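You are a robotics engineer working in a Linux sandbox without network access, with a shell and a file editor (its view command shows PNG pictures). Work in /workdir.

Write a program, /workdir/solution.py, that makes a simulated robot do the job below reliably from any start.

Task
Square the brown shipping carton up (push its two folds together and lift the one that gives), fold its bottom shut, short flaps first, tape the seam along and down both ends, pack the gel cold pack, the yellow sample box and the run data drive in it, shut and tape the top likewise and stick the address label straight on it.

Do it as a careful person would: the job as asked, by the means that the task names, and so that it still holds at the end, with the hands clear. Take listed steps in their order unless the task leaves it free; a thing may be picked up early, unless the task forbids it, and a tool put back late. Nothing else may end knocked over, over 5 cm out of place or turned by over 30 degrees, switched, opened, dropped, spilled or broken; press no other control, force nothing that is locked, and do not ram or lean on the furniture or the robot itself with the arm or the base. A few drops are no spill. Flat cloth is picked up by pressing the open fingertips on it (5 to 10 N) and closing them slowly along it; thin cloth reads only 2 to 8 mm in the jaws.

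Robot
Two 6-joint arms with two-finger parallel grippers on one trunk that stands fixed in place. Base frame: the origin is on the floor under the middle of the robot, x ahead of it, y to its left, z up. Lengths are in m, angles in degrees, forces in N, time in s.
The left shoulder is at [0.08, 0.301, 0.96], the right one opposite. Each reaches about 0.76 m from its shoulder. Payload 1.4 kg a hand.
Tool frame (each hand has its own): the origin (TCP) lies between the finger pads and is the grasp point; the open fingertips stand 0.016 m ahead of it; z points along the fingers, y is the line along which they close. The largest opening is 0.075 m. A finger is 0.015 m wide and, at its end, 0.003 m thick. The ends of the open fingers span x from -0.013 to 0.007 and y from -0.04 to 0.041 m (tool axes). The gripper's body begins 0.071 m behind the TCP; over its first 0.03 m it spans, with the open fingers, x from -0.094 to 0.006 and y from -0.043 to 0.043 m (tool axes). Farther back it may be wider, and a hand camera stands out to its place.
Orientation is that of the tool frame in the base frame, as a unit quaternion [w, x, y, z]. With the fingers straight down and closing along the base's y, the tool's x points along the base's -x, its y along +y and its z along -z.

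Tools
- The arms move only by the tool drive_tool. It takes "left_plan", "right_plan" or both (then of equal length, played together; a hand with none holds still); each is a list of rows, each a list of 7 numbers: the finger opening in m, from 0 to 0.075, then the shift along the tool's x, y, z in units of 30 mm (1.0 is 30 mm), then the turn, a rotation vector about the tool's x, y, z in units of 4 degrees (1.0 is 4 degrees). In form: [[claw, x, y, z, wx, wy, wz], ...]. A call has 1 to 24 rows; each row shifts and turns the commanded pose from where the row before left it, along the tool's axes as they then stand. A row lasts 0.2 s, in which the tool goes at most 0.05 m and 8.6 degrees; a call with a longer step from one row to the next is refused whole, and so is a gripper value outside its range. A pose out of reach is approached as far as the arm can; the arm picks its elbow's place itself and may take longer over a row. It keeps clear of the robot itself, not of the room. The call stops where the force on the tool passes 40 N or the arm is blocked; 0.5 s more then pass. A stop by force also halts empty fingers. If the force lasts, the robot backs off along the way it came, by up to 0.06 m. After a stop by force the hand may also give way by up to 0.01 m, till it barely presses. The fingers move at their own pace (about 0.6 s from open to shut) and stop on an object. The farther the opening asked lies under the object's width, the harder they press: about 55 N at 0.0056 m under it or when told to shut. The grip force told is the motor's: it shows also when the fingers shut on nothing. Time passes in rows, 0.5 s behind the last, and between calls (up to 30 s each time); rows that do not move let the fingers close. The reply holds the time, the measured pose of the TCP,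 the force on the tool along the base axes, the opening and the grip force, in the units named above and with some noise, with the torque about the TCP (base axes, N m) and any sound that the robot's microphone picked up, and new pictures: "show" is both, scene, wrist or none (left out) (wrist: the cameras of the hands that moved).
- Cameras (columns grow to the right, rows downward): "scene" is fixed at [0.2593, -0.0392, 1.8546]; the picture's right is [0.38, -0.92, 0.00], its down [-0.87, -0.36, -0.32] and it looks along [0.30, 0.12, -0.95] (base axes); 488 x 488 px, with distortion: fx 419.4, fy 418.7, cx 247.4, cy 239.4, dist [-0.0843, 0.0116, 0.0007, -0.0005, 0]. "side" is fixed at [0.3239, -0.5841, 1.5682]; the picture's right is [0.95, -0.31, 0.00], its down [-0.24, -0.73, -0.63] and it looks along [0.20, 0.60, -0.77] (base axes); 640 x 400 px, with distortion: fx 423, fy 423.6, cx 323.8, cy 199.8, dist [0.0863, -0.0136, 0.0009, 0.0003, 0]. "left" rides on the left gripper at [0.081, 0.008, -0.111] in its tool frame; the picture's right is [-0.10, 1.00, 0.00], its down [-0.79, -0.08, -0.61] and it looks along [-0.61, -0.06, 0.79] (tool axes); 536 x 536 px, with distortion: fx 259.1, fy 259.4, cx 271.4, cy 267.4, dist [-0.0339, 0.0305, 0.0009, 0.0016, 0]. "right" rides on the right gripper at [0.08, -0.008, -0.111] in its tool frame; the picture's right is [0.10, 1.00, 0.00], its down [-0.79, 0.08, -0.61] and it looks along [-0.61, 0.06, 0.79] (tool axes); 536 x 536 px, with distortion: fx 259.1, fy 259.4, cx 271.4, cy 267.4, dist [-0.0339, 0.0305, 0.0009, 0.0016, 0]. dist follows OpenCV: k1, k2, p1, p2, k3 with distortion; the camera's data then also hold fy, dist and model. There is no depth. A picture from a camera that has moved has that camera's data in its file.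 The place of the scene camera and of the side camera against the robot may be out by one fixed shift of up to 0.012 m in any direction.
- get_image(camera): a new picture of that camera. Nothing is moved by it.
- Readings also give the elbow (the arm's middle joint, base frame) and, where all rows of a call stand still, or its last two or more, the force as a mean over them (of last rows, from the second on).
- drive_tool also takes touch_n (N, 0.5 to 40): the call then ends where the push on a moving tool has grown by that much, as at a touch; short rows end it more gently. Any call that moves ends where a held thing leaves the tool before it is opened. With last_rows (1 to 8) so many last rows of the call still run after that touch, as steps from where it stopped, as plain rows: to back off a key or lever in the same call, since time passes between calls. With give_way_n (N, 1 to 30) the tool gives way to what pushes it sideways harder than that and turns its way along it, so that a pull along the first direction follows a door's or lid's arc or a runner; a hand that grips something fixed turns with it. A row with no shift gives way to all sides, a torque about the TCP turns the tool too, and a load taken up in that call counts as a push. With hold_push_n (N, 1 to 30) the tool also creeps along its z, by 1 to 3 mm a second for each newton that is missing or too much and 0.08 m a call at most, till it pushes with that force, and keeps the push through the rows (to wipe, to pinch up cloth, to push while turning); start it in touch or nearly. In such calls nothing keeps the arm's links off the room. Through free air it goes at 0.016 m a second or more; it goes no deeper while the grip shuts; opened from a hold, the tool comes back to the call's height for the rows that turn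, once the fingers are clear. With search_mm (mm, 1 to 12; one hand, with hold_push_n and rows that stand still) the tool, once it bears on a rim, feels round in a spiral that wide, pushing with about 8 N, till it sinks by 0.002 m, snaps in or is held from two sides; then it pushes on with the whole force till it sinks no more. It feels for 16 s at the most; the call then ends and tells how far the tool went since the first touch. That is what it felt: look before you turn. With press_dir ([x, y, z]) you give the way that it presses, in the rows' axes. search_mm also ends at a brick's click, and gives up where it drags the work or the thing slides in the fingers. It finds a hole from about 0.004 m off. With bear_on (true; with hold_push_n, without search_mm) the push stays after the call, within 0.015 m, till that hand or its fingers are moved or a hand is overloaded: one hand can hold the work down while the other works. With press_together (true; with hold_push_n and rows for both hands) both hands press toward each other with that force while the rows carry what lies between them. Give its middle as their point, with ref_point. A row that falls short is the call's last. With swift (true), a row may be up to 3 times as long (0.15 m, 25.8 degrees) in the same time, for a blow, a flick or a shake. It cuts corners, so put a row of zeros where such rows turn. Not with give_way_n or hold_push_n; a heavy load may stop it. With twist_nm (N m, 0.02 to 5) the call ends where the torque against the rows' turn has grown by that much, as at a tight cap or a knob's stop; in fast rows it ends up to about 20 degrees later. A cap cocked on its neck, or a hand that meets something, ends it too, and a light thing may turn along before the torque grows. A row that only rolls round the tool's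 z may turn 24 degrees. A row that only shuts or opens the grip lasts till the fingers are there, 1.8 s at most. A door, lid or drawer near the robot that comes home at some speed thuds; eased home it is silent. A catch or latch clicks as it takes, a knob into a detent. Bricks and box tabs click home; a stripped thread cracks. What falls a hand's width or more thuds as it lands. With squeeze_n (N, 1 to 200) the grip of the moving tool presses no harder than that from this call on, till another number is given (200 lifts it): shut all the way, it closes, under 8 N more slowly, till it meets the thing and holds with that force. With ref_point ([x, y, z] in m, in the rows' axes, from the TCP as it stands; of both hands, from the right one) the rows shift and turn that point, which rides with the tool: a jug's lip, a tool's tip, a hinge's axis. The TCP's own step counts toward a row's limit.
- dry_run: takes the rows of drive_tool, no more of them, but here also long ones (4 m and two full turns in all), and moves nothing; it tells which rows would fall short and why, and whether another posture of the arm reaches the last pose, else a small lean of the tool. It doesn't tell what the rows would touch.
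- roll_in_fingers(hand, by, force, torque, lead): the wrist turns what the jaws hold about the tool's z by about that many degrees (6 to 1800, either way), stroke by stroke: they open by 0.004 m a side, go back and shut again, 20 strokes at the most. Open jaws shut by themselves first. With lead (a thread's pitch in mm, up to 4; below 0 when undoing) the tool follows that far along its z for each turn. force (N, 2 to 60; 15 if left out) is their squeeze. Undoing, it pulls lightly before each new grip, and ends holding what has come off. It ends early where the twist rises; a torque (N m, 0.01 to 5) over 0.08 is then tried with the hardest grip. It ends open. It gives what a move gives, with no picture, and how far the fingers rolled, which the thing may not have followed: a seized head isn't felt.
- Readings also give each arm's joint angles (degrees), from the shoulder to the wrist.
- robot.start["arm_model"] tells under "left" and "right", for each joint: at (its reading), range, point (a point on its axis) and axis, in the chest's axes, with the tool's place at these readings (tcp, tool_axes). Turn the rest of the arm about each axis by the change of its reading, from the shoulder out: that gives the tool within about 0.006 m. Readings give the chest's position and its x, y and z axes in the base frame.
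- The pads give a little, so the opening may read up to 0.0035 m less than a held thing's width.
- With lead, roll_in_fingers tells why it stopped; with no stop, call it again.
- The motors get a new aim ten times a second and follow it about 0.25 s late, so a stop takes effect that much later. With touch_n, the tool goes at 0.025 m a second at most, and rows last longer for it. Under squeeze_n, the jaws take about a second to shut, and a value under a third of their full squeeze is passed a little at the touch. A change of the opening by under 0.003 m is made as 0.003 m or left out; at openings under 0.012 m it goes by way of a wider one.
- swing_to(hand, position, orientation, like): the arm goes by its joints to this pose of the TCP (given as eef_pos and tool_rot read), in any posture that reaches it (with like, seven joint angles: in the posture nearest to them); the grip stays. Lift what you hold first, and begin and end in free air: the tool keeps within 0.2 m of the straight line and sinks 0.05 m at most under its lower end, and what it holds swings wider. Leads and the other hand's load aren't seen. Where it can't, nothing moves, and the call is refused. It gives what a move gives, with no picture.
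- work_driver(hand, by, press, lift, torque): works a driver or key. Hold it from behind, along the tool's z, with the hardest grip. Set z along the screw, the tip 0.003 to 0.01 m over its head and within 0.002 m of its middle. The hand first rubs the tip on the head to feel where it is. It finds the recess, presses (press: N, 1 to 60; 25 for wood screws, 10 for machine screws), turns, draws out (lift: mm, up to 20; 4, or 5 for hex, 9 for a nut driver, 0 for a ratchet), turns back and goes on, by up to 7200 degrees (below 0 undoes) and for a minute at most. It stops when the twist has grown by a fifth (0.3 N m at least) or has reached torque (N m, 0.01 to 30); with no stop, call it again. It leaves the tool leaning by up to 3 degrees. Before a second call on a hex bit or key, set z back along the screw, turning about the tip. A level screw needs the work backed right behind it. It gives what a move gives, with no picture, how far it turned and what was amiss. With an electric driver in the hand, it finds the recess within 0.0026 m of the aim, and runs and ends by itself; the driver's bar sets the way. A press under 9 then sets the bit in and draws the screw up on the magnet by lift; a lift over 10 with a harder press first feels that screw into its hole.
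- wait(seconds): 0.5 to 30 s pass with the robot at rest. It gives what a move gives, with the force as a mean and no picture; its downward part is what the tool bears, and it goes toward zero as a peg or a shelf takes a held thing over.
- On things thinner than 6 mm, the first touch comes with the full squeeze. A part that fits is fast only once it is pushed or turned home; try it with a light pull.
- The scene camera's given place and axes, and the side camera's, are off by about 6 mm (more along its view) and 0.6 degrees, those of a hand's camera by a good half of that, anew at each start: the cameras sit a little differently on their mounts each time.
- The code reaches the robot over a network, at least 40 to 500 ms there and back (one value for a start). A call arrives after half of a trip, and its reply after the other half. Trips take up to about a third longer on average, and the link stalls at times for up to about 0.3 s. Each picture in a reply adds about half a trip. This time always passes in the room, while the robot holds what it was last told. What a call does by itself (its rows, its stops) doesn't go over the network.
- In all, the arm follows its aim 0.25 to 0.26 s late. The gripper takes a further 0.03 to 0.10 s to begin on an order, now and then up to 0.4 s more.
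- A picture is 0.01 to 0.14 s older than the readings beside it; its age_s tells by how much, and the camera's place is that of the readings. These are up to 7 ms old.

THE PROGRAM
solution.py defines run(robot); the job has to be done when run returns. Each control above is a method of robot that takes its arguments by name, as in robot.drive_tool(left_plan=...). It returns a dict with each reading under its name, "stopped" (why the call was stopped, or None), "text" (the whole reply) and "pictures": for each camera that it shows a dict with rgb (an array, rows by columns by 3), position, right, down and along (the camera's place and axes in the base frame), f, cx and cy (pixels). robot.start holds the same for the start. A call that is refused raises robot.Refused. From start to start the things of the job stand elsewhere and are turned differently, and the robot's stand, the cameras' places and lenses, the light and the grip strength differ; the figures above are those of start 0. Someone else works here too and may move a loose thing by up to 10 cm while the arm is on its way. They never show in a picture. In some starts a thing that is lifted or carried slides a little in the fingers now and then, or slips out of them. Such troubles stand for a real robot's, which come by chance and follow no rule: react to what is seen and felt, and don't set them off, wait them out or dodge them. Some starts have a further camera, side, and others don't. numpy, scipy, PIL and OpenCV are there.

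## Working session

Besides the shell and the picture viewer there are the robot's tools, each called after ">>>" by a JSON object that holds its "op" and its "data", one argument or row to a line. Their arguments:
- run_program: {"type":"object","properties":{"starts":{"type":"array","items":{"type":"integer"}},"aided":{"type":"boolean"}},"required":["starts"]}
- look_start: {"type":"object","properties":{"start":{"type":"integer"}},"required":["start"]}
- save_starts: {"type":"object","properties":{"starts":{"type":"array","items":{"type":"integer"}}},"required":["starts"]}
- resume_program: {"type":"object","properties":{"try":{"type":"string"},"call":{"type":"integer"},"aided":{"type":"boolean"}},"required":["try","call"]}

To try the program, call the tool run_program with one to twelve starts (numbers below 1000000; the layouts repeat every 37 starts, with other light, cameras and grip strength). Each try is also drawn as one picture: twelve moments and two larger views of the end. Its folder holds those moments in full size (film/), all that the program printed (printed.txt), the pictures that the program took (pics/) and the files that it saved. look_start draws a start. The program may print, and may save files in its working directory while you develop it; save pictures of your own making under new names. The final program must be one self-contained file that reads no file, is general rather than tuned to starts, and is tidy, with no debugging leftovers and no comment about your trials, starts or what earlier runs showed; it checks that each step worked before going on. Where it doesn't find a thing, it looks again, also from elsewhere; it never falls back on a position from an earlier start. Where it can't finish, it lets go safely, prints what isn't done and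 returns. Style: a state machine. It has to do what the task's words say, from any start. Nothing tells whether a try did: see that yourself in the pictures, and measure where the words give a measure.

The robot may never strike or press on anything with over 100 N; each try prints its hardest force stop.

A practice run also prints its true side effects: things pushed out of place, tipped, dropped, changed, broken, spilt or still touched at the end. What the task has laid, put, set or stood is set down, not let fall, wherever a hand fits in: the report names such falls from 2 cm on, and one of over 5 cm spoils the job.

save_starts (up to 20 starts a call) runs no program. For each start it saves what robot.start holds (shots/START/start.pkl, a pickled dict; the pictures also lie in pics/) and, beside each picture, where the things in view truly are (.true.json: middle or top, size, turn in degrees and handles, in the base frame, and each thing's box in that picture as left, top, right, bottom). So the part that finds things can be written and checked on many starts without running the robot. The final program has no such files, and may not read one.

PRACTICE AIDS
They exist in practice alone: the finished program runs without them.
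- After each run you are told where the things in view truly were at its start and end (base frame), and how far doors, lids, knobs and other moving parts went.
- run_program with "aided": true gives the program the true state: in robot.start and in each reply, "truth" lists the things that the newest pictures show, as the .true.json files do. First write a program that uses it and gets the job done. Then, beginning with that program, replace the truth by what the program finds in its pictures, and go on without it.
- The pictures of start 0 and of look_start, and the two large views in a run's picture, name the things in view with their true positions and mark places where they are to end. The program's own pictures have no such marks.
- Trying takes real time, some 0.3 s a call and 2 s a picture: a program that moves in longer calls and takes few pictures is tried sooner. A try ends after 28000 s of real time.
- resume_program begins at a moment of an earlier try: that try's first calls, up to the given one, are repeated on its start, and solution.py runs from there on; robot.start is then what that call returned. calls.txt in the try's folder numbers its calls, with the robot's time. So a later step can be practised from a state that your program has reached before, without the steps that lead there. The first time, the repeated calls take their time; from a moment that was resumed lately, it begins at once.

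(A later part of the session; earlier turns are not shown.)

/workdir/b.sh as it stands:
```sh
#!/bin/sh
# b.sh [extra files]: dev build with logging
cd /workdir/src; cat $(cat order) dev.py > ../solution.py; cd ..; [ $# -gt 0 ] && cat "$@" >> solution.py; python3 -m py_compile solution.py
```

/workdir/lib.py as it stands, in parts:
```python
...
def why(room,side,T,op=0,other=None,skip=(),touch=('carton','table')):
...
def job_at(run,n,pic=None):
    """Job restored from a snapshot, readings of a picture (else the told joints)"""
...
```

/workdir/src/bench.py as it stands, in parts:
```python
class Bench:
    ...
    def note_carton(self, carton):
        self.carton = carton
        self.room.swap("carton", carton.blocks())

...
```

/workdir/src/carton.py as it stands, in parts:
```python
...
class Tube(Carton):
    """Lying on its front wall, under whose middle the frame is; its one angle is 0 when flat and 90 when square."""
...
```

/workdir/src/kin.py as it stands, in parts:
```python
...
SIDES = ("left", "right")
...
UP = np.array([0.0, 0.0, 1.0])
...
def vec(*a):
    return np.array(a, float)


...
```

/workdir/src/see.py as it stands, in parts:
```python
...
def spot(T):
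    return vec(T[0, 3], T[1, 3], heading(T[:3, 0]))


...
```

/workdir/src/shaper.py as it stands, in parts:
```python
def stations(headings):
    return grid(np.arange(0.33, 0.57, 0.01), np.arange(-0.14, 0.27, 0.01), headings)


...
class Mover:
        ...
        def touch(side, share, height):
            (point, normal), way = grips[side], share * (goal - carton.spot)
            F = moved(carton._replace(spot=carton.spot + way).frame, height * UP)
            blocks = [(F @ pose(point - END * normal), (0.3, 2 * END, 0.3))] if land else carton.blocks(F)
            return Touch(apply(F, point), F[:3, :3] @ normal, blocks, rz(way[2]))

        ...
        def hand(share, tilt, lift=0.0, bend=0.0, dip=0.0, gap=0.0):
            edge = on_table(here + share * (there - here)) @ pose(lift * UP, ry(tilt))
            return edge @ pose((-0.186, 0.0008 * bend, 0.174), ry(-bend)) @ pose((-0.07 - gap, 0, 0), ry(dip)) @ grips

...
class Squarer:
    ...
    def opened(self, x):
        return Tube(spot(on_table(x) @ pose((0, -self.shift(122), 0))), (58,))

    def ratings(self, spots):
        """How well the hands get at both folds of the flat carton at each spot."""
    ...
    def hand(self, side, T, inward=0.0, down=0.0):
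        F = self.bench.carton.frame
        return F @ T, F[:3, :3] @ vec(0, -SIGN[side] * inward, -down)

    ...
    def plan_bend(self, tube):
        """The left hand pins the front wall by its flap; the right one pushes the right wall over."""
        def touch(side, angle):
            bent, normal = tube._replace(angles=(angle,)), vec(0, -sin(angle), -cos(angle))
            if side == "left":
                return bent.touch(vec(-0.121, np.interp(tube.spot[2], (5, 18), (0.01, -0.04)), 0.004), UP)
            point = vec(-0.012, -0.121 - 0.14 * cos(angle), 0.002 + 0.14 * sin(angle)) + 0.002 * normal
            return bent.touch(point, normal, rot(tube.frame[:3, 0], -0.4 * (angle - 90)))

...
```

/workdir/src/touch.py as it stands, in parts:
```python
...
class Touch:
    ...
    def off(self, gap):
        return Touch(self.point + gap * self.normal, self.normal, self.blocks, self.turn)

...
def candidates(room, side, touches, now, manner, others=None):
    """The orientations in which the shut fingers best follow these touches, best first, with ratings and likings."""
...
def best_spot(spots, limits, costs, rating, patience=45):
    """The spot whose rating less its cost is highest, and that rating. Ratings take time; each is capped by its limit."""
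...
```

```bash
cd /workdir; sed -n '1,266p' src/shaper.py | grep -v '#D$'
```

```text
def stations(headings):
    return grid(np.arange(0.33, 0.57, 0.01), np.arange(-0.14, 0.27, 0.01), headings)


def needs(value, what):
    if value < -0.3:
        raise GiveUp("the arms can't reach to " + what)


class Mover:
    """Moves the carton between two fingertips."""

    def __init__(self, bench):
        self.bench, self.arms = bench, bench.arms

    def plan(self, grips, goal, lift=0.0, land=0.0, carton=None):
        """Rating of a move to a spot by way of a lift, and each hand's pose with its push at a share of the way."""
        carton = carton or self.bench.carton

        def touch(side, share, height):
            (point, normal), way = grips[side], share * (goal - carton.spot)
            F = moved(carton._replace(spot=carton.spot + way).frame, height * UP)
            blocks = [(F @ pose(point - END * normal), (0.3, 2 * END, 0.3))] if land else carton.blocks(F)
            return Touch(apply(F, point), F[:3, :3] @ normal, blocks, rz(way[2]))

        R, value = attitudes(self.arms, both(lambda side: [touch(side, 0, 0).off(0.025), touch(side, 0, 0), touch(side, 0.5, lift),
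                                                           touch(side, 1, land), touch(side, 1, land).off(0.025)]), cornered)
        return value, lambda side, share, height, push=0.0, gap=0.0: touch(side, share, height).off(gap).pressed(R[side], push, 0.6 * (height > 0))

    def convey(self, grips, goal, push, lift=0.0, land=0.0):
        """With a height to land at, the carton is given time to swing round the fingertips. It is let slip the last
        millimetres: pressed on the table, it would slide between them under the full squeeze and go askew."""
        arms, (value, hand) = self.arms, self.plan(grips, goal, lift, land)
        needs(value, "move the carton")
        arms.claw = both(lambda side: 0.0)
        self.bench.approach(both(lambda side: hand(side, 0, 0, gap=0.03)[0]))
        arms.settle(both(lambda side: hand(side, 0, 0, gap=0.014)[0]))
        arms.move(both(lambda side: [hand(side, 0, 0), hand(side, 0, 0, push)]), 0.008)
        arms.move(both(lambda side: [hand(side, share, lift, push) for share in np.linspace(0, 1, 6)]), 0.009, 3)
        if land:
            arms.hold(2.5)
        low = land + (0.012 if land else 0.3 * lift)
        arms.move(both(lambda side: hand(side, 1, low, push)), 0.008)
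        arms.move(both(lambda side: hand(side, 1, low, gap=0.004)), 0.004)
        arms.move(both(lambda side: hand(side, 1, low, gap=0.03)), 0.008)

    def station(self, rating, headings, limits=None, skip=()):
        """The spot, free and not far off, at which the standing carton is rated best."""
        spots = stations(headings)
        free = self.bench.floor_room(spots, around(plate(0.185, 0.255, 0), 6), 0.035, skip) / 0.015
        spots, free = spots[free > min(0, free.max() - 0.5)], free[free > min(0, free.max() - 0.5)]
        costs = np.linalg.norm((spots - self.bench.carton.spot) / (1.5, 1.5, 400), axis=1)
        goal, value = best_spot(spots, free if limits is None else np.minimum(free, limits(spots)), costs, rating)
        return goal, value

    def bring(self, rating, headings, limits=None, skip=()):
        """Move the standing carton to a station unless it is nearly as well placed already."""
        goal, best = self.station(rating, headings, limits, skip)
        for lead in (0.004, 0.008, 0.013, 0.013):
            carton = self.bench.carton
            if rating(carton.spot) > min(best, 0.8) - 0.3 and apply(inv(self.bench.brink), carton.polygons())[..., 0].min() > -0.05:
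                return
            if carton.is_loose():
                self.tip(goal)
            else:
                self.hop(goal, lead)
            self.bench.see_carton()

    def hop(self, goal, lead):
        """Take the standing carton by its short or its long walls as far toward a spot as the arms can follow.
        If it slides on the table, it trails the hands, which lead it by so much."""
        carton, lift = self.bench.carton, 0.015 if self.bench.carton.LEGS else 0.0
        hops = [(both(lambda side: on_wall(walls[side], 0.015)), carton.spot + share * (goal - carton.spot), share)
                for walls in (SHORT, LONG) for share in (1, 0.8, 0.6, 0.4, 0.2)]
        grips, goal, _ = max(hops, key=lambda hop: 3 * min(self.plan(*hop[:2], lift)[0], 0.5) + hop[2])
        lag = 0 if lift else lead / (np.linalg.norm((goal - carton.spot) * (1, 1, 0.0015)) + 0.001)
        self.convey(grips, goal + lag * (goal - carton.spot), 6.5, lift)
        self.bench.note_carton(carton._replace(spot=goal))

    def plan_tip(self, goal):
        """Rating and the left hand's poses for tipping the open tube on its far end by a long flap, to stand at a spot."""
        carton = self.bench.carton
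        lying = isinstance(carton, Tube)
        here, there = (spot(on_table(x) @ pose((ahead, 0, 0))) for x, ahead in ((carton.spot, 0.1355 if lying else -0.088), (goal, -0.088)))
        grips = np.array([pose((0, y, 0), aim(yaw, 90, 90)) for y in (0, -0.03, 0.03) for yaw in (-30, -20, -38, -10)])

        def hand(share, tilt, lift=0.0, bend=0.0, dip=0.0, gap=0.0):
            edge = on_table(here + share * (there - here)) @ pose(lift * UP, ry(tilt))
            return edge @ pose((-0.186, 0.0008 * bend, 0.174), ry(-bend)) @ pose((-0.07 - gap, 0, 0), ry(dip)) @ grips

        tilt, dip, raised = (0, 12, 18) if lying else (90, -15, 70)
        stacks = [hand(0, tilt, dip=dip, gap=0.05), hand(0, tilt, dip=dip), hand(0, raised, 0.005), hand(0.5, raised / 2 + 25, 0.012),
                  hand(1, 50, 0.012), hand(1, 62), hand(1, 76, bend=6), hand(1, 90, bend=15), hand(1, 90, dip=-22, gap=0.04)]
        ratings = rate(self.bench.room, "left", stacks, 0.04, touch=(), skip=("carton",)) - np.arange(len(grips)) / 100
        return ratings.max(), [stack[ratings.argmax()] for stack in stacks]

    def tip(self, goal):
        """Till a flap is folded in, the walls would fold up under a squeeze; so the tube is moved by one flap."""
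        arms, (value, path) = self.arms, self.plan_tip(goal)
        needs(value, "stand the carton up")
        self.bench.stand_aside("right")
        arms.claw["left"] = 0.045
        self.bench.approach({"left": path[0]})
        arms.settle({"left": path[0]})
        arms.move({"left": path[1]}, 0.012)
        arms.grip("left", 0.0, squeeze_n=30)
        if arms.width("left") > 0.0005:
            arms.move({"left": path[2:-1]}, 0.014, 4)
            self.bench.note_carton(Inverted(goal, (0,) * 4))
        arms.grip("left", 0.07, squeeze_n=200)
        arms.move({"left": arms.at("left") @ pose((0, 0, -0.05))})


class Squarer:
    """Opens the flat carton into a square tube."""

    SQUEEZE = ((9, 0), (15, 0.003), (21, 0.013), (22, 0.018), (20, 0.027), (17, 0.04), (13, 0.06), (9, 0.09), (5, 0.12))
    LEAN = {"left": 18, "right": -2}
    DRAG = {"left": vec(-0.03, 0.05, 0.009), "right": vec(-0.03, -0.17, 0.011)}

    def __init__(self, bench):
        self.bench, self.arms = bench, bench.arms

    @staticmethod
    def finger(side, y, z, lean):
        return tip_at((0, y, z), rx(-SIGN[side] * lean) @ ry(172 - 100 * z))

    @staticmethod
    def shift(angle):
        return np.interp(angle, (48, 110), (0, 0.16))

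    def arc(self, side, angle):
        """The right hand turns its wall up while the left one, just off the table, pushes the carton along under it."""
        if side == "left":
            return self.finger(side, 0.123 - self.shift(angle), 0.013, max(10, angle - 62))
        return self.finger(side, -0.121 - 0.16 * cos(angle) - self.shift(angle), 0.16 * sin(angle), 0.4 * angle - 5)

    def opened(self, x):
        return Tube(spot(on_table(x) @ pose((0, -self.shift(122), 0))), (58,))

    def ratings(self, spots):
        """How well the hands get at both folds of the flat carton at each spot."""
        keys = {"left": [self.finger("left", 0.137, 0, self.LEAN["left"]), self.arc("left", 85), self.arc("left", 122)],
                "right": [self.finger("right", -0.307, 0, self.LEAN["right"]), self.arc("right", 80), self.arc("right", 122)]}
        values = [rate(self.bench.room, side, [frames(spots) @ T for T in keys[side]], 0.0, touch=(), skip=("table", "carton"))
                  for side in SIDES]
        free = self.bench.floor_room(spots, around(rectangle(-0.137, 0.137, -0.29, 0.12, 0), 8), 0.05)
        return np.min([*values, free / 0.015], 0)

    def make_room(self):
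        spots, here = stations(range(-24, 33, 4)), self.bench.carton.spot
        goal, best = best_spot(spots, self.ratings(spots), np.linalg.norm((spots - here) / (0.8, 0.8, 200), axis=1),
                               lambda x: self.plan_bend(self.opened(x))[0])
        for share in (0.7, 0.45, 0.2):
            here = self.bench.carton.spot
            value = min(self.ratings(here[None])[0], self.plan_bend(self.opened(here))[0])
            if value > share * min(best, 0.8) or (np.abs(here - goal) < (0.008, 0.008, 3)).all():
                return
            self.drag(Tube(goal, (2,)))

    def drag(self, goal):
        """Slide the flat carton under two fingertips."""
        arms, carton = self.arms, self.bench.carton
        above = (0.03 + 0.172 * sin(carton.angles[0])) * UP
        touches = both(lambda side: [flat.touch(self.DRAG[side], UP) for flat in (goal._replace(spot=carton.spot), goal)])
        R, value = attitudes(arms, touches, end_on)
        needs(value, "move the flat carton")

        def stroke(side):
            start, end = (touch.pose(R[side]) for touch in touches[side])
            way = (end - start)[:3, 3] / (np.linalg.norm(end - start) + 0.003)
            end = moved(end, 0.003 * way)
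            return [start, (start, -8 * UP), (start, 4 * way - 8 * UP), (end, 4 * way - 8 * UP), end, moved(end, above)]

        arms.claw = both(lambda side: 0.0)
        self.bench.approach(both(lambda side: moved(stroke(side)[0], above)))
        arms.move(both(stroke), 0.009)
        self.bench.note_carton(goal)
        self.bench.see_carton()

    def hand(self, side, T, inward=0.0, down=0.0):
        F = self.bench.carton.frame
        return F @ T, F[:3, :3] @ vec(0, -SIGN[side] * inward, -down)

    def open(self, vigour):
        """Push the two folds together and lift the right one; if it gives, turn its wall on past upright."""
        arms, flat = self.arms, self.bench.carton
        gape = max(0.0, 0.172 * sin(flat.angles[0]) - 0.013)

        def at_folds(z, force=0.0, gap=0.0, rise=0.0):
            y = -0.123 - math.sqrt(0.17 ** 2 - (z + 0.006) ** 2)
            down = (0, 0) if rise else (3 + 3 * (not gap), -0.5 if z else 2.5)
            return {"left": self.hand("left", self.finger("left", 0.123 + gap, rise, self.LEAN["left"]), 0.9 * force, down[0]),
                    "right": self.hand("right", self.finger("right", y - gap, z + rise, self.LEAN["right"] + 175 * z), force, down[1])}

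        arms.claw = both(lambda side: 0.0)
        self.bench.approach({side: T for side, (T, _) in at_folds(gape, 0, 0.008, 0.08).items()})
        arms.settle({side: T for side, (T, _) in at_folds(gape, 0, 0.008, 0.03).items()})
        arms.move(at_folds(gape, 0, 0.012), 0.006)
        for force, z in self.SQUEEZE:
            z += gape * (1 - z / 0.12)
            arms.move(at_folds(z, vigour * min(force, 1 / (z + 0.015))), 0.01, 2)
        if np.linalg.norm(arms.point("left") - arms.point("right")) < 0.4:
            self.turn_up()
        else:
            arms.move(both(lambda side: [at_folds(*stage)[side] for stage in ((0.05,), (0.005,), (0, 0, 0.012, 0.01), (0, 0, 0.012, 0.08))]), 0.01)
        return self.bench.see_carton(self.opened(flat.spot), flat, flat._replace(angles=(30,)))

    def turn_up(self):
        arms, flat = self.arms, self.bench.carton
        arms.move({"left": self.hand("left", self.arc("left", 0), 2)}, 0.004)
        for angle in (55, 70, 85, 100, 110, 122):
            arms.move(both(lambda side: self.hand(side, self.arc(side, angle), 2.5)), 0.01, 4)
            if np.linalg.norm(arms.spring("left")) > 18:
                break
        shift = self.shift(angle)
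        back = [self.finger("right", -0.13 - 0.15 * cos(a) - shift, 0.15 * sin(a), 0.4 * angle - 5) for a in np.linspace(angle - 15, 50, 4)]
        arms.move({"right": [flat.frame @ T for T in (*back, self.finger("right", -0.27 - shift, 0.19, 30))]}, 0.012)
        arms.move({"left": [flat.frame @ moved(self.arc("left", angle), (0, 0.035, 0.015)), flat.frame @ self.finger("left", 0.19 - shift, 0.12, 30)]})
        self.bench.note_carton(self.opened(flat.spot))

    def plan_bend(self, tube):
        """The left hand pins the front wall by its flap; the right one pushes the right wall over."""
        def touch(side, angle):
            bent, normal = tube._replace(angles=(angle,)), vec(0, -sin(angle), -cos(angle))
            if side == "left":
                return bent.touch(vec(-0.121, np.interp(tube.spot[2], (5, 18), (0.01, -0.04)), 0.004), UP)
            point = vec(-0.012, -0.121 - 0.14 * cos(angle), 0.002 + 0.14 * sin(angle)) + 0.002 * normal
            return bent.touch(point, normal, rot(tube.frame[:3, 0], -0.4 * (angle - 90)))

        start = tube.angles[0]
        R, value = attitudes(self.arms, both(lambda side: [touch(side, start).off(0.025), touch(side, start), touch(side, 135)]))
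        return value, lambda side, angle, push=0.0, gap=0.0: touch(side, angle).off(gap).pressed(R[side], push)

    def bend(self):
        """Bend the walls' creases well past square, so that they spring back to it."""
        arms, start = self.arms, self.bench.carton.angles[0]
        value, hand = self.plan_bend(self.bench.carton)
        needs(value, "square the carton")
        arms.claw = both(lambda side: 0.0)
        self.bench.approach(both(lambda side: hand(side, start, gap=0.03)[0]))
        arms.settle({"left": hand("left", start, gap=0.015)[0]})
        pin, force = hand("left", start, 16)
        arms.move({"left": [pin, (pin, force), (pin, force - 2 * self.bench.carton.frame[:3, 1])]}, 0.01)
        arms.move({"right": [hand("right", angle, 3) for angle in np.linspace(start, 145, 7)]}, 0.012)
        arms.hold(np.interp(start, (70, 85), (4, 1.5)))
        arms.move({"right": [hand("right", angle, gap=0.015) for angle in (135, 120, 105, 90, 75)]}, 0.015)
        arms.move({"left": [hand("left", start), hand("left", start, gap=0.03)]}, 0.012)
        self.bench.note_carton(self.bench.carton._replace(angles=(85,)))
        return self.bench.see_carton()
```

View /workdir/runs/117_start281/film.png

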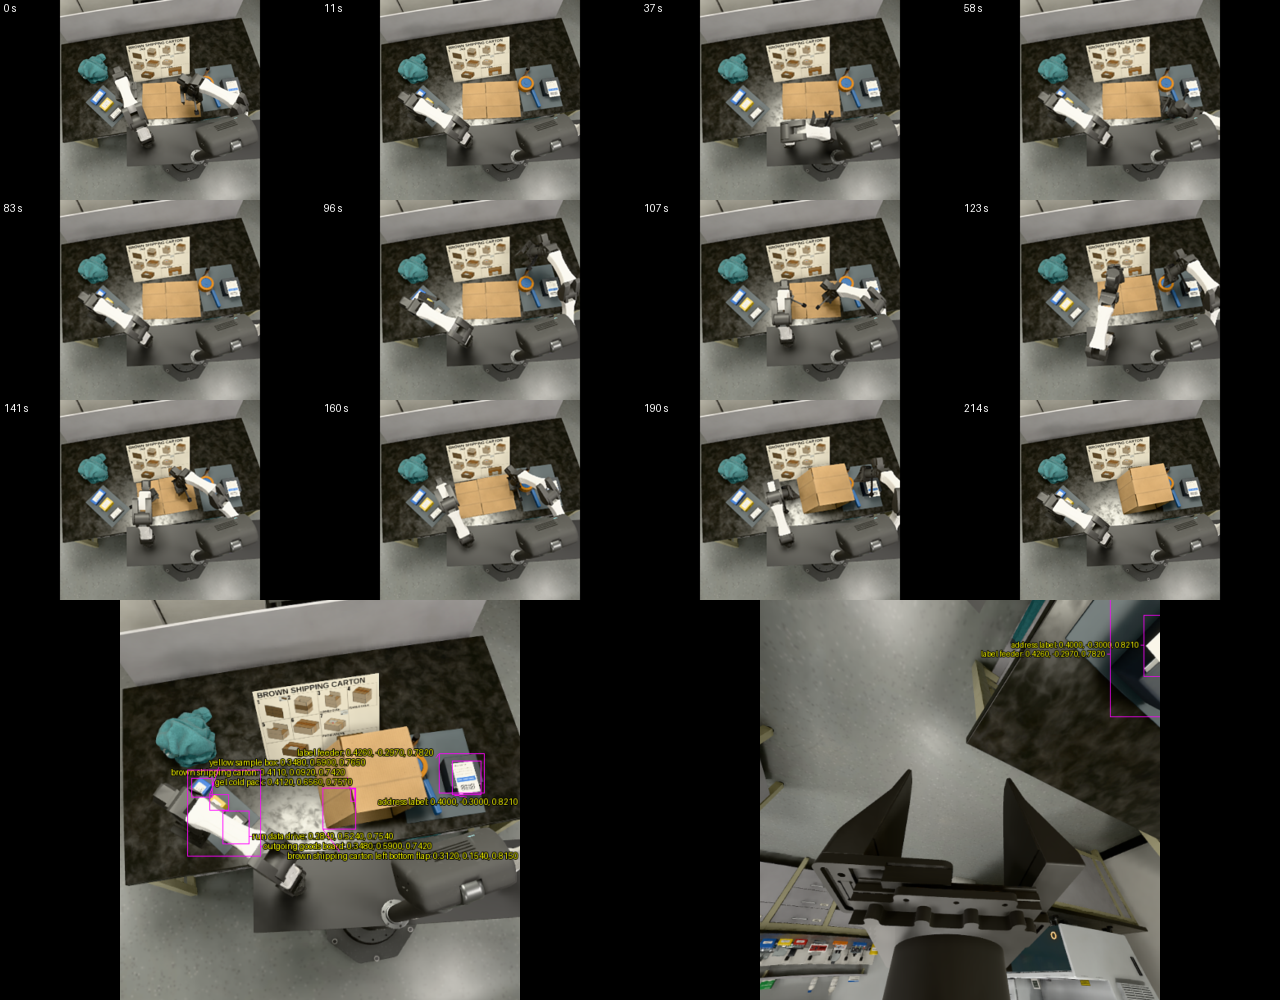

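```bash
cd /workdir; grep -n "^def " lib.py; sed -n '/^def job_at/,/^def [a-z_]*(.*$/p;/^def why/,/^$/p;/^def final_views/,/^$/p' lib.py | head -70; ls -d runs/*_start22 runs/*_start96 runs/*_start170 runs/*_start207 2>/dev/null; cat src/bench.py | grep -v '#D$'
```

```text
2:def log(*a): pass
6:def pk(run,i): return pickle.load(open(glob.glob(f'/workdir/runs/{run}*/p{int(i):03d}_*.pkl')[0],'rb'))
8:def start(s): return pickle.load(open(f'/workdir/shots/{s}/start.pkl','rb'))
9:def grid_img(ims,cols,name='a'):
14:def tag(im,t): im=np.ascontiguousarray(im); cv2.putText(im,str(t),(3,14),0,.5,(255,255,0),1); return im
15:def cam(run,i):
17:def cuboid(T,size):
20:def draw(im,c,segs,col=(255,0,0),k=1,T=None):
26:def flat_frame(T):
31:def gun_frame(T):
33:def sample(c,P,image=None):
35:def start_views(s,names=('scene','side'),room=Room()):
43:def polys(im,c,P,col=(255,0,0),k=1,T=None): return draw(im,c,[(p[i-1],p[i]) for p in P for i in range(len(p))],col,k,T)
44:def true_spot(T,n):
48:def run_views(run,ids=None,room=Room()):
59:def bare_eyes(names=('scene','side')):
61:def tri(V,px):
65:def why(room,side,T,op=0,other=None,skip=(),touch=('carton','table')):
75:def job_at(run,n,pic=None):
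85:def sees(run):
92:def bare_views(run,ids,room=Room()):
98:def final_views(run,lo,hi,room=Room(),opening=.075):
def why(room,side,T,op=0,other=None,skip=(),touch=('carton','table')):
    q,m=ik(side,T); c,r=room.balls(side,q,op); N=['tip']*2+['fin']*2+['fb']*4+['body']*4+['motor','cam','brk']+['load']*len(room.load[side])+['m5','wrist','pitch','elbow','fore','fore','fore','up','up','up','sh']; o=[]
    for n in room.blocks:
        if n.startswith(skip): continue
        R=Room(); R.blocks={n:room.blocks[n]}; g=(R.distance(c[0])-r)[:-1]
        if n.startswith(touch): g[:4]=1
        o.append((round(float(g.min()),3),n,N[g.argmin()]))
    o.append((round(float(apart((c[:,:-10],r[:-10]),(c[:,-3:],r[-3:]+.02))[0]),3),'own'))
    if other is not None: o.append((round(float(apart(shy((c,r)),shy(other))[0]),3),'other'))
    return q.round(),round(m),sorted(o)[:2]
def job_at(run,n,pic=None):
def job_at(run,n,pic=None):
    """Job restored from a snapshot, readings of a picture (else the told joints)"""
    """Job restored from a snapshot, readings of a picture (else the told joints)"""
    class R: start=start(0)
    class R: start=start(0)
    job=Job(R); d,f,_=pickle.load(open(sorted(glob.glob(f'/workdir/runs/{run}*/s{n:04d}_*.pk'),key=os.path.getmtime)[-1],'rb')); FAULTS.update(f)
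    job=Job(R); d,f,_=pickle.load(open(sorted(glob.glob(f'/workdir/runs/{run}*/s{n:04d}_*.pk'),key=os.path.getmtime)[-1],'rb')); FAULTS.update(f)
    P=dict(job=job,bench=job.bench,arms=job.arms,room=job.bench.room,eyes=job.bench.eyes,**{k:v for k,v in vars(job).items() if k in('gun','packer','labeller','taper')})
    P=dict(job=job,bench=job.bench,arms=job.arms,room=job.bench.room,eyes=job.bench.eyes,**{k:v for k,v in vars(job).items() if k in('gun','packer','labeller','taper')})
    for m,o in P.items():
    for m,o in P.items():
        for k,v in d.get(m,{}).items(): setattr(o,k,globals()[v[1]](*v[2]) if isinstance(v,tuple) and len(v)==3 and isinstance(v[0],str) else v)
        for k,v in d.get(m,{}).items(): setattr(o,k,globals()[v[1]](*v[2]) if isinstance(v,tuple) and len(v)==3 and isinstance(v[0],str) else v)
    a=job.arms; a.reply=pk(run,pic)['r'] if pic else {**a.reply,**{k+'_joint angles':np.insert(a.told[k],2,0) for k in SIDES},**{k+'_grip_width':a.claw[k] for k in SIDES}}
    a=job.arms; a.reply=pk(run,pic)['r'] if pic else {**a.reply,**{k+'_joint angles':np.insert(a.told[k],2,0) for k in SIDES},**{k+'_grip_width':a.claw[k] for k in SIDES}}
    return job
    return job
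import re
import re
def sees(run):
def sees(run):
    """(last picture id, carton, share, truth text) of the last fit for each look"""
    o={}
    for l in open(glob.glob(f'/workdir/runs/{run}*/log.txt')[0]):
        m=re.match(r'SEE p(\d+) (\w+) (\[.*?\]) (\[.*?\]) ([\d.]+) \|(.*)',l)
        if m: o[int(m[1])]=(int(m[1]),globals()[m[2]](np.array(eval(m[3])),eval(m[4])),float(m[5]),m[6])
    return list(o.values())
def bare_views(run,ids,room=Room()):
    V=run_views(run,ids)
    for v in V:
        v.clear[:]=True; r=v.d['r']
        for k in SIDES: b=room.balls(k,ik(k,read_pose(r,k),AS_READ)[0],r[k+'_grip_width']); v.hide(b[0][0],b[1]+(.001 if k==v.name else .006))
    return V
def final_views(run,lo,hi,room=Room(),opening=.075):
def final_views(run,lo,hi,room=Room(),opening=.075):
    """views of a final-build run; hand joints from the camera's pose, the other arm taken as aside"""
    """views of a final-build run; hand joints from the camera's pose, the other arm taken as aside"""
    V=[]; st=start(0)
    V=[]; st=start(0)
    for f in sorted(glob.glob(f'/workdir/runs/{run}/pics/*.png')):
    for f in sorted(glob.glob(f'/workdir/runs/{run}/pics/*.png')):
        i,n=f.split('/')[-1][:-4].split('_'); i=int(i)
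        i,n=f.split('/')[-1][:-4].split('_'); i=int(i)
        if not lo<=i<=hi: continue
        if not lo<=i<=hi: continue
        d=json.load(open(f[:-3]+'json')); d['rgb']=cv2.imread(f)[...,::-1].copy(); q=both(lambda k:ik(k,aside(k),AS_READ)[0])
        d=json.load(open(f[:-3]+'json')); d['rgb']=cv2.imread(f)[...,::-1].copy(); q=both(lambda k:ik(k,aside(k),AS_READ)[0])
        if n in SIDES: q[n]=ik(n,Camera(d).T@inv(inv(read_pose(st,n))@Camera(st['pictures'][n]).T),AS_READ)[0]
        if n in SIDES: q[n]=ik(n,Camera(d).T@inv(inv(read_pose(st,n))@Camera(st['pictures'][n]).T),AS_READ)[0]
        c=Camera(d,n,q.get(n)); c.i=i
        c=Camera(d,n,q.get(n)); c.i=i
        for k in SIDES: b=room.balls(k,q[k],opening); c.hide(b[0][0],b[1]+(.001 if k==n else .006))
        for k in SIDES: b=room.balls(k,q[k],opening); c.hide(b[0][0],b[1]+(.001 if k==n else .006))
        V.append(c)
        V.append(c)
    return V
    return V
runs/009_start22
runs/010_start22
runs/011_start22
runs/012_start22
runs/013_start22
runs/014_start22
runs/015_start22
runs/049_start22
runs/080_start96
runs/081_start96
runs/082_start96
runs/083_start96
runs/084_start96
runs/087_start170
runs/095_start207


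class Bench:
    """The arms, the cameras and what is known of the things on the table."""

    def __init__(self, robot):
        FAULTS.update(both(lambda side: np.zeros(12)))
        self.room = Room()
        self.arms = Arms(robot, self.room)
        self.eyes = Eyes(self.arms)
        self.places, self.held, self.views = {}, {}, []
        self.carton, self.brink, self.doubted = None, None, False
        self.room.put("table", pose((0.7, 0, TABLE - 0.05)), (1.1, 2, 0.1))
        self.room.put("unseen low", pose((0.7, 0, TABLE)), (1, 2, 0.2))
        self.room.put("unseen far", pose((1.1, 0, TABLE)), (1, 2, 0.56))

    def note(self, name, F):
        self.places[name] = F
        self.room.swap(name, [(F @ pose(middle), size) for middle, size in BULK[name]])

    def note_carton(self, carton):
        self.carton = carton
        self.room.swap("carton", carton.blocks())

    def take_up(self, side, name, held, balls, weight=0.0, middle=(0, 0, 0), tip=None):
        """Note a thing as held: its frame in the tool's, and in its own frame its bulk, middle and working point."""
        self.held[side] = name, held
        self.room.drop(name)
        self.arms.carry(side, [(*apply(held, ball[:3]), ball[3]) for ball in balls], weight, apply(held, middle),
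                        TIP if tip is None else apply(held, tip))

    def let_go(self, side, opening):
        self.held.pop(side, None)
        self.arms.carry(side)
        self.arms.trim[side] = np.zeros(6)
        self.arms.relax(side)
        self.arms.grip(side, opening, squeeze_n=200)

    def withdraw(self):
        """Note where a thing has slipped out, and lift both hands off whatever they are near."""
        arms, lifts, targets = self.arms, np.arange(0, 0.23, 0.02), {}
        for side in filter(arms.emptied, SIDES):
            name, held = self.held.pop(side)
            arms.carry(side)
            self.note(name, on_table(spot(arms.at(side) @ held)))
        for side in SIDES:
            if side not in self.held and arms.width(side) > arms.claw[side] + 0.001:
                self.let_go(side, 0.07)
            T = np.array([moved(arms.at(side), lift * UP) for lift in lifts])
            Q, margin = ik_rows(side, T)
            gap = np.minimum(self.room.clearance(side, Q, arms.width(side)), 0.03)
            targets[side] = T[np.argmax(gap - lifts / 50 - (margin < min(0, margin[0])))]
        arms.move(targets, 0.012)

    def floor_room(self, spots, footprint, overhang, skip=()):
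        """For each spot, how far the points of a footprint keep from other things and from hanging too far over."""
        points = footprint @ spins(2, spots[:, 2]).transpose(0, 2, 1) + frames(spots)[:, None, :3, 3]
        inside = apply(inv(self.brink), points)[..., 0] + overhang
        return np.minimum(self.room.distance(points, ("table", "carton") + skip), inside).min(1)

    def stand_aside(self, *sides):
        self.arms.go({side: aside(side) for side in sides})

    def look_at(self, point, sides, distance, swerve=0.0, dip=60.0):
        targets, balls = {}, both(self.arms.balls)
        for side in sides:
            other = balls[other_side(side)] if targets or len(sides) == 1 else None
            targets[side] = self.eyes.lookout(side, point, distance, -swerve * SIGN[side], dip, other)
            balls[side] = self.room.posed(side, targets[side], 0.075)
        self.arms.go(targets)
        return self.eyes.look(*sides)

    def calibrate(self):
        """Find the flat carton and measure the arms and cameras against it."""
        for swerve in (10, 30, -10):
            views = self.look_at(vec(0.45, 0.05, TABLE), SIDES, 0.45, swerve)
            self.stand_aside(*SIDES)
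            before = self.eyes.overview()
            sightings = (find(some, THINGS["flat carton"], vec(0.45, 0.1, 0), vec(0.25, 0.3, 70))
                         for some in (before, views[:1], views[1:]))
            carton = next((F for F in sightings if F is not None), None)
            if carton is None:
                continue
            for side in SIDES:
                views += self.eyes.tour(side, apply(carton, (0, -0.085, 0.01)), 6)
                self.stand_aside(side)
            after = self.eyes.overview()
            shifted = changed(before, after, "lit card", apply(carton, rectangle(-0.2, 0.2, -0.35, 0.18, 0)))
            carton = None if shifted else self.eyes.calibrate(views + after, carton)
            if carton is not None:
                self.note_carton(find_carton(views + after, Tube(spot(carton), (2,)))[0])
                return views + after
        raise GiveUp("the flat carton wasn't seen well enough")

    def survey(self):
        views = self.calibrate()
        self.room.fence_pole()
        self.brink, fixed = find_brink(views), views[-len(self.eyes.fixed):]
        areas = [(["leaflet"], SIDES, vec(0.7, 0.1, 0), vec(0.2, 0.3, 35)),
                 (list(SIZES), ["left"], vec(0.45, 0.5, 0), vec(0.3, 0.3, 90)),
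                 (["tape gun", "address label"], ["right"], vec(0.42, -0.36, 0), vec(0.27, 0.3, 50))]
        for names, sides, centre, span in areas:
            for swerve, dip in ((10, 70), (35, 60), (-25, 60)):
                near = self.look_at(vec(*centre[:2], TABLE), sides, 0.48, swerve, dip)
                for name in names:
                    F = find(fixed + near, THINGS[name], centre, span)
                    if F is not None:
                        self.note(name, F)
                names = [name for name in names if name not in self.places]
                if not names:
                    break
            else:
                raise GiveUp("the %s wasn't found" % names[0])
        self.note("tool board", self.places["address label"])
        self.note("goods board", self.places["yellow sample box"])
        self.room.drop("unseen")

    def overview_of(self, name):
        """The fixed cameras' pictures, with the carton masked out where it stands before a thing."""
        views = self.eyes.overview()
        for view in views:
            if np.linalg.norm((view.T - self.carton.frame)[:3, 3]) < np.linalg.norm((view.T - self.places.get(name, view.T))[:3, 3]):
                view.clear &= ~view.cover(self.carton.polygons())
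        return views

    def sight(self, name, side):
        """Look at a thing from near by, with the hand that is to take it; farther round if it isn't there."""
        centre = spot(self.places[name])
        for swerve, dip, distance, span in ((0, 75, 0.3, (0.02, 0.02, 15)), (0, 75, 0.45, (0.13, 0.13, 180)),
                                            (35, 60, 0.48, (0.2, 0.2, 180)), (-35, 60, 0.48, (0.2, 0.2, 180))):
            views = self.look_at(self.places[name][:3, 3], [side], distance, swerve, dip) + self.overview_of(name)
            for some in (views, views[:1]):
                F = find(some, THINGS[name], centre, vec(*span))
                if F is not None:
                    self.note(name, F)
                    return F
        raise GiveUp("the %s wasn't found again" % name)

    def see_carton(self, *guesses):
        """Look at the carton with all cameras and note which of the guesses it is, and where."""
        guesses, views = guesses or [self.carton], []
        for swerve, dip in ((25, 45), (0, 60), (45, 35)):
            free = [side for side in SIDES if not len(self.room.load[side])]
            views += self.look_at(guesses[0].polygons().mean((0, 1)), free, 0.47, swerve, dip) + self.eyes.overview()
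            for span in (None, vec(0.13, 0.13, 50)):
                carton, share = max((find_carton(views, guess, span) for guess in guesses), key=lambda found: found[1])
                carton, share = find_carton(views, carton)
                if share > (0.65 if span is None else 0.5):
                    self.note_carton(carton)
                    self.views = views
                    return carton
        raise GiveUp("the carton wasn't recognised")

    def see_way_up(self):
        """With one end open, the carton's outline is alike whichever way it lies; its tape tells which."""
        wrong = [shape(self.carton.spot, (90,) * 4) for shape in (Inverted, Toppled, ToppledAway)]
        x = self.see_carton(self.carton, *wrong).spot
        fits = [find_carton(self.views, guess._replace(spot=x))[0] for guess in (Upright(x, (0,) * 4), *wrong)]
        faces = [sum(bool(shows_tape(self.views, fit, face)) for face in TAPED) for fit in fits[1:]]
        self.note_carton(find_carton(self.views, fits[np.argmax([0, *faces])])[0])
        return self.carton

    def approach(self, targets, name="carton"):
        """Go to poses close to a thing, and make sure that it is still there. A doubt is raised only once in a row."""
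        self.arms.go(targets)
        marks, F = (card_marks(self.carton), on_table(self.carton.spot)) if name == "carton" else (THINGS[name].marks, self.places[name])
        views = self.overview_of(name) + self.eyes.look(*targets)
        here, best = (search(views, marks, spot(F), span, (0.02, 15))[1] for span in (vec(0.005, 0.005, 2), vec(0.11, 0.11, 30)))
        self.doubted = best > 1.1 * here and not self.doubted
        if self.doubted:
            raise Again("the %s has been moved" % name)
```

```bash
cd /workdir; ./b.sh; ls runs/095_start207/s0*.pk | head -5; cat runs/117_start281/calls.txt | tail -22 | cut -c1-100; cat > /tmp/a.py <<'E'
from lib import *
import glob
f=sorted(glob.glob('runs/095_start207/s0*_square.pk'))[1]; n=int(f.split('/s')[-1][:4]); print(f)
j=job_at('095_start207',n); b=j.bench; print(b.carton, {k:spot(v).round(3) for k,v in b.places.items()})
for y in (0.13,0.12,0.11,0.1,0.092,0.08,0.07):
    print(y,[round(j.squarer.plan_bend(Tube(vec(0.411,y,h),(a,)))[0],2) for h in (4,8,12) for a in (52,56,60)])
print(j.squarer.opened(vec(0.39,0.25,8)))
E
./p /tmp/a.py
```

```text
runs/095_start207/s0000_survey.pk
runs/095_start207/s0044_square.pk
runs/095_start207/s0105_square.pk
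runs/095_start207/s0125_square.pk
runs/095_start207/s0125_stand_up.pk
86 174.2 s drive_tool
87 175.7 s drive_tool
88 177.5 s drive_tool
89 179.2 s drive_tool
90 180.9 s drive_tool
91 182.4 s drive_tool
92 184.1 s drive_tool
93 189.8 s drive_tool
94 191.6 s drive_tool
95 194.3 s drive_tool
96 197.0 s drive_tool
97 197.5 s get_image
98 198.1 s get_image
99 198.7 s get_image
100 199.3 s get_image
101 200.8 s drive_tool
102 204.8 s drive_tool
103 208.9 s drive_tool
104 210.1 s drive_tool
105 211.7 s drive_tool
106 212.8 s drive_tool
107 214.3 s drive_tool
runs/095_start207/s0105_square.pk
Tube(spot=array([ 0.396,  0.074, 20.569]), angles=array([61.648])) {'leaflet': array([0.54 , 0.187, 7.177]), 'gel cold pack': array([  0.412,   0.656, -38.04 ]), 'yellow sample box': array([  0.346,   0.59 , -41.767]), 'run data drive': array([  0.283,   0.525, -45.164]), 'tape gun': array([ 0.347, -0.185, 15.211]), 'address label': array([ 0.402, -0.301,  5.154]), 'tool board': array([ 0.402, -0.301,  5.154]), 'goods board': array([  0.346,   0.59 , -41.767])}
0.13 [np.float64(-0.06), np.float64(-0.06), np.float64(-0.35), np.float64(-0.0), np.float64(-0.0), np.float64(-0.29), np.float64(0.11), np.float64(0.11), np.float64(0.11)]
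0.12 [np.float64(-0.06), np.float64(-0.06), np.float64(-0.35), np.float64(-0.0), np.float64(-0.0), np.float64(-0.29), np.float64(0.11), np.float64(0.11), np.float64(0.11)]
0.11 [np.float64(-0.06), np.float64(-0.06), np.float64(-0.35), np.float64(-0.0), np.float64(-0.0), np.float64(-0.29), np.float64(0.11), np.float64(0.11), np.float64(0.11)]
0.1 [np.float64(-0.06), np.float64(-0.06), np.float64(-0.35), np.float64(-0.0), np.float64(-0.0), np.float64(-0.29), np.float64(0.11), np.float64(0.11), np.float64(0.11)]
0.092 [np.float64(-0.06), np.float64(-0.06), np.float64(-0.35), np.float64(-0.0), np.float64(-0.0), np.float64(-0.29), np.float64(0.11), np.float64(0.11), np.float64(0.11)]
0.08 [np.float64(-0.06), np.float64(-0.06), np.float64(-0.35), np.float64(-0.0), np.float64(-0.0), np.float64(-0.29), np.float64(0.11), np.float64(0.11), np.float64(0.11)]
0.07 [np.float64(-0.06), np.float64(-0.06), np.float64(-0.35), np.float64(-0.0), np.float64(-0.0), np.float64(-0.29), np.float64(0.11), np.float64(0.11), np.float64(0.11)]
Tube(spot=array([0.412, 0.092, 8.   ]), angles=(58,))
```

```bash
cd /workdir; grep -E "room|SEE|rating|STATE" runs/095_start207/log.txt | head -20 | cut -c1-150; cat > /tmp/a.py <<'E'
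from lib import *
j=job_at('095_start207',44); b=j.bench; q=j.squarer; print(b.carton)
spots, here = stations(range(-24, 33, 4)), b.carton.spot
r=q.ratings(spots); print(r.max(), spots[r.argmax()])
def f(x):
    v=q.plan_bend(q.opened(x))[0]; print(x, round(q.ratings(x[None])[0],2), round(v,2)); return v
print(best_spot(spots, r, np.linalg.norm((spots - here) / (0.8, 0.8, 200), axis=1), f))
for x in (0.39,0.41,0.43,0.45,0.47): print(x,[round(float(q.plan_bend(Tube(vec(x,0.09,h),(a,)))[0]),2) for h in (0,8,14,20) for a in (52,60)])
E
./p /tmp/a.py; sed -n '/^class Tube/,/^class Standing/p' src/carton.py | head -40
```

```text
STATE survey #0 sim 0 real 0 cpu 0
STATE square #44 sim 96 real 117 cpu 5
rating move the flat carton 1.0
SEE p30 Tube [0.328, 0.231, 19.914] [4.0] 0.82 sk 0 | front [0.329, 0.229, 20.0] wall 2
rating move the flat carton 1.0
SEE p38 Tube [0.343, 0.228, 19.58] [4.0] 0.83 sk 0 | front [0.344, 0.226, 19.0] wall 2
SEE p46 Tube [0.396, 0.074, 20.569] [62.0] 0.87 sk 0 | front [0.396, 0.077, 20.0] wall 60
STATE square #105 sim 207 real 296 cpu 8
rating square the carton 0.322
SEE p54 Tube [0.396, 0.078, 20.565] [91.0] 0.82 sk 0 | front [0.396, 0.078, 21.0] wall 91
STATE square #125 sim 256 real 364 cpu 11
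STATE stand_up #125 sim 256 real 364 cpu 11
rating stand the carton up 0.98
SEE p61 Inverted [0.375, 0.081, 19.141] [3.0, -3.0, -0.0, 3.0] 0.82 sk 0 | in [0.374, 0.082, 0.921, 18.0] tilt 90 wall 90 t [0, 0, 2, None]
STATE lock_walls #142 sim 292 real 420 cpu 11
rating fold the flaps 3.0
SEE p69 Inverted [0.38, 0.085, 20.67] [3.0, 38.0, 1.0, 36.0] 0.79 sk 0 | in [0.378, 0.086, 0.921, 20.0] tilt 90 wall 89 b [36, 35, 0, 0]
STATE short_flaps #158 sim 313 real 451 cpu 12
rating fold the flaps 2.136
SEE p77 Inverted [0.381, 0.084, 20.162] [3.0, 95.0, 1.0, 96.0] 0.8 sk 0 | in [0.378, 0.086, 0.921, 20.0] tilt 90 wall 89 b [89, 90, 0, 0] t [0, 0, 1, 
Tube(spot=array([ 0.367,  0.221, -0.623]), angles=array([3.849]))
0.375250201813717 [0.35 0.24 8.  ]
[0.36 0.24 0.  ] 0.38 -0.89
[  0.37   0.25 -12.  ] 0.38 -1.38
[ 0.37  0.25 12.  ] 0.38 -0.15
[ 0.34  0.24 12.  ] 0.38 -0.7
[0.39 0.26 8.  ] 0.29 0.03
[0.38 0.26 8.  ] 0.38 -0.19
[0.39 0.25 8.  ] 0.34 0.03
[0.39 0.26 4.  ] 0.2 -0.33
[ 0.33  0.26 -4.  ] 0.38 -1.17
[ 0.37  0.26 12.  ] 0.38 -0.15
[0.36 0.26 8.  ] 0.38 -0.24
[0.38 0.25 8.  ] 0.38 -0.19
[0.33 0.26 8.  ] 0.38 -0.94
[ 0.34  0.23 -8.  ] 0.3 -1.17
[0.38 0.24 8.  ] 0.04 -0.19
[ 0.37  0.24 12.  ] 0.19 -0.15
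(array([0.39, 0.25, 8.  ]), np.float64(0.026485955715179615))
0.39 [-0.34, -0.26, -0.24, -0.24, -0.07, -0.03, 0.31, 0.31]
0.41 [-0.07, -0.07, -0.02, -0.29, 0.17, 0.17, 0.41, 0.41]
0.43 [0.12, 0.33, 0.1, 0.23, 0.41, 0.41, 0.65, 0.67]
0.45 [0.43, 0.43, 0.48, 0.48, 0.69, 0.69, 0.7, 0.7]
0.47 [0.7, 0.75, 0.64, 0.64, 0.81, 0.93, 1.0, 1.0]
class Tube(Carton):
    """Lying on its front wall, under whose middle the frame is; its one angle is 0 when flat and 90 when square."""

    def sheets(self):
        lean = 0.172 * vec(0, -cos(self.angles[0]), sin(self.angles[0]))
        ring = vec(0, 0, 0.002) + np.outer((-1, 1, 1, -1), (0, 0.121, 0)) + np.outer((0, 0, 1, 1), lean)
        return [(pose((a + b) / 2, axes(b - a, np.cross(b - a, (1, 0, 0)))), (0.004, 0.27, np.linalg.norm(b - a)))
                for a, b in zip(ring, np.roll(ring, -1, 0))]


class Upright(Carton):
    """Standing on its shut bottom. The frame is amid the walls, y along the seam; the angles are the upper flaps'."""

    HEIGHT, LEGS = 0.0525, 0.0

    def flaps(self, walls):
        return np.take(self.angles, list(walls.values()))

    def is_loose(self):
        """Whether no flap keeps the walls square yet."""
        return self.LEGS > 0 and max(self.angles) < 20

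    def sheets(self):
        sheets = []
        for k, angle in enumerate(self.angles):
            width, height = 0.176 if k % 2 else 0.246, 0.101 + self.LEGS
            sheets.append((hinge(k) @ pose((0, 0, -height / 2)), (0.004, width, height)))
            sheets.append((hinge(k) @ pose(ry(-angle) @ UP * FLAP / 2, ry(-angle)), (0.004, width - 0.01, FLAP)))
        return sheets


class Inverted(Upright):
    """Standing bottom up on its open top flaps."""

    HEIGHT, LEGS = 0.1355, FLAP


class Toppled(Inverted):
    """Lying on a long wall, its shut bottom toward the robot."""
```

```bash
cd /workdir; sed -n '1,60p' src/room.py | grep -v '#D$'; cat > /tmp/a.py <<'E'
from lib import *
j=job_at('095_start207',44); b=j.bench; q=j.squarer
for a in (56,60):
    t=Tube(vec(0.411,0.092,8),(a,)); v,hand=q.plan_bend(t); print(a,v)
    for ang,gap in ((a,0.025),(a,0),(135,0)):
        b.note_carton(t._replace(angles=(ang,)))
        print('  ',[why(b.room,k,hand(k,ang,gap=gap)[0]) for k in SIDES])
    for y in (-0.09,-0.06,-0.03,0,0.03,0.06):
        for x in (-0.121,):
            T=lambda ang: t._replace(angles=(ang,)).touch(vec(x,y,0.004),UP)
            print('  pin',x,y,round(candidates(b.room,'left',[T(a).off(0.025),T(a),T(135)],np.eye(3),anyhow)[1].max(),2))
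E
./p /tmp/a.py
```

```text
# The balls at the square end of the gripper's body, whose corners stand out of them.
HEEL = slice(10, 12)


def hand_balls(opening):
    """Balls (x, y, z, radius in the tool frame) that fill the gripper; the first four are the fingers' ends."""
    y = opening / 2
    pairs = [(-0.003, y + 0.002, 0.008, 0.008), (-0.010, y + 0.002, -0.015, 0.014), (-0.008, y, -0.048, 0.016),
             (-0.05, y, -0.054, 0.021), (-0.018, 0.019, -0.090, 0.027), (-0.070, 0.019, -0.090, 0.027)]
    balls = [(x, s * side, z, r) for x, side, z, r in pairs for s in (1, -1)]
    return np.array(balls + [(-0.044, 0, -0.125, 0.036), (0.081, 0, -0.111, 0.021), (0.03, 0, -0.122, 0.014)])


def apart(some, others):
    """Least gap between two sets of balls, for each row of their centres."""
    a, a_radii, b, b_radii = map(np.float32, (*some, *others))
    squares = (a * a).sum(2)[:, :, None] + (b * b).sum(2)[:, None] - 2 * a @ b.transpose(0, 2, 1)
    return (np.sqrt(np.abs(squares)) - (a_radii[:, None] + b_radii)).min((1, 2))


def shy(balls):
    """The robot keeps its arms some way from each other, but for the fingers' ends."""
    centres, radii = balls
    return centres, radii + np.r_[[0] * 4, [0.009] * 11, [0] * (len(radii) - 26), [0.015] * 11]


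class Room:
    """What stands around the arms, as named blocks, and how far the arms keep from it."""

    def __init__(self):
        self.blocks = {}
        self.put("stand", pose((0.03, 0, 0.82)), (0.28, 0.88, 0.085))
        self.put("pole", pose((-0.07, 0, 1.4)), (0.07, 0.07, 1.0))
        self.load = {side: np.zeros((0, 4)) for side in SIDES}
        self.fence_pole()

    def fence_pole(self):
        """The robot keeps its right wrist some way off the pole, and judges that by its own readings."""
        true, read = (arm_points("right", vec(95, 4, 130, -50, 135, 0), faults)[3][0] for faults in (FAULTS["right"], AS_READ))
        self.put("pole's fence", pose(vec(-0.057, 0, 1.4) + true - read), (0.08, 0.08, 1.0))

    def put(self, name, T, size):
        self.blocks[name] = (np.float32(inv(T)[:3]), np.float32(size)[:, None] / 2)

    def drop(self, *prefixes):
        self.blocks = {name: b for name, b in self.blocks.items() if not name.startswith(prefixes)}

    def swap(self, prefix, blocks):
        self.drop(prefix)
        for i, (T, size) in enumerate(blocks):
            self.put("%s %d" % (prefix, i), T, size)

    def empty_handed(self):
        """A copy to plan in, with nothing held."""
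        room = Room()
        room.blocks = dict(self.blocks)
        return room

56 -0.0016878560185430713
   [(array([ 65.,  19., 142., -11., 120., -16.]), 33, [(0.001, 'carton 2', 'body'), (0.008, 'stand', 'cam')]), (array([-0., 47., 94., 36., 26., 18.]), 24, [(0.01, 'address label 0', 'body'), (0.023, 'address label 1', 'body')])]
   [(array([ 65.,  25., 143., -18., 120., -16.]), 32, [(-0.0, 'stand', 'wrist'), (0.008, 'carton 2', 'body')]), (array([ 3., 44., 97., 31., 26., 24.]), 24, [(0.024, 'address label 0', 'body'), (0.027, 'carton 3', 'fb')])]
   [(array([ 65.,  25., 143., -18., 120., -16.]), 32, [(-0.0, 'stand', 'wrist'), (0.002, 'carton 3', 'fb')]), (array([34., 42., 83., 33., 65., 51.]), 55, [(0.049, 'carton 3', 'fb'), (0.053, 'carton 2', 'fb')])]
  pin -0.121 -0.09 0.13
  pin -0.121 -0.06 0.13
  pin -0.121 -0.03 0.07
  pin -0.121 0 -0.01
  pin -0.121 0.03 -0.49
  pin -0.121 0.06 -0.13
60 -0.2931969821453094
   [(array([ 65.,  27., 126.,  16., 118., -27.]), 49, [(0.001, 'carton 2', 'body'), (0.027, 'stand', 'motor')]), (array([ 1., 60., 73., 66., 18., -9.]), 16, [(0.011, 'address label 0', 'body'), (0.021, 'address label 1', 'body')])]
   [(array([ 65.,  32., 126.,  11., 118., -27.]), 49, [(0.009, 'stand', 'wrist'), (0.021, 'carton 2', 'body')]), (array([ 4., 56., 79., 57., 17., -0.]), 15, [(0.031, 'address label 0', 'body'), (0.032, 'carton 3', 'fb')])]
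   [(array([ 65.,  32., 126.,  11., 118., -27.]), 49, [(-0.006, 'carton 3', 'body'), (0.007, 'carton 2', 'body')]), (array([31., 48., 78., 35., 51., 41.]), 49, [(0.048, 'carton 3', 'fb'), (0.056, 'carton 2', 'fb')])]
  pin -0.121 -0.09 0.22
  pin -0.121 -0.06 0.15
  pin -0.121 -0.03 0.07
  pin -0.121 0 -0.29
  pin -0.121 0.03 -0.02
  pin -0.121 0.06 0.07
```

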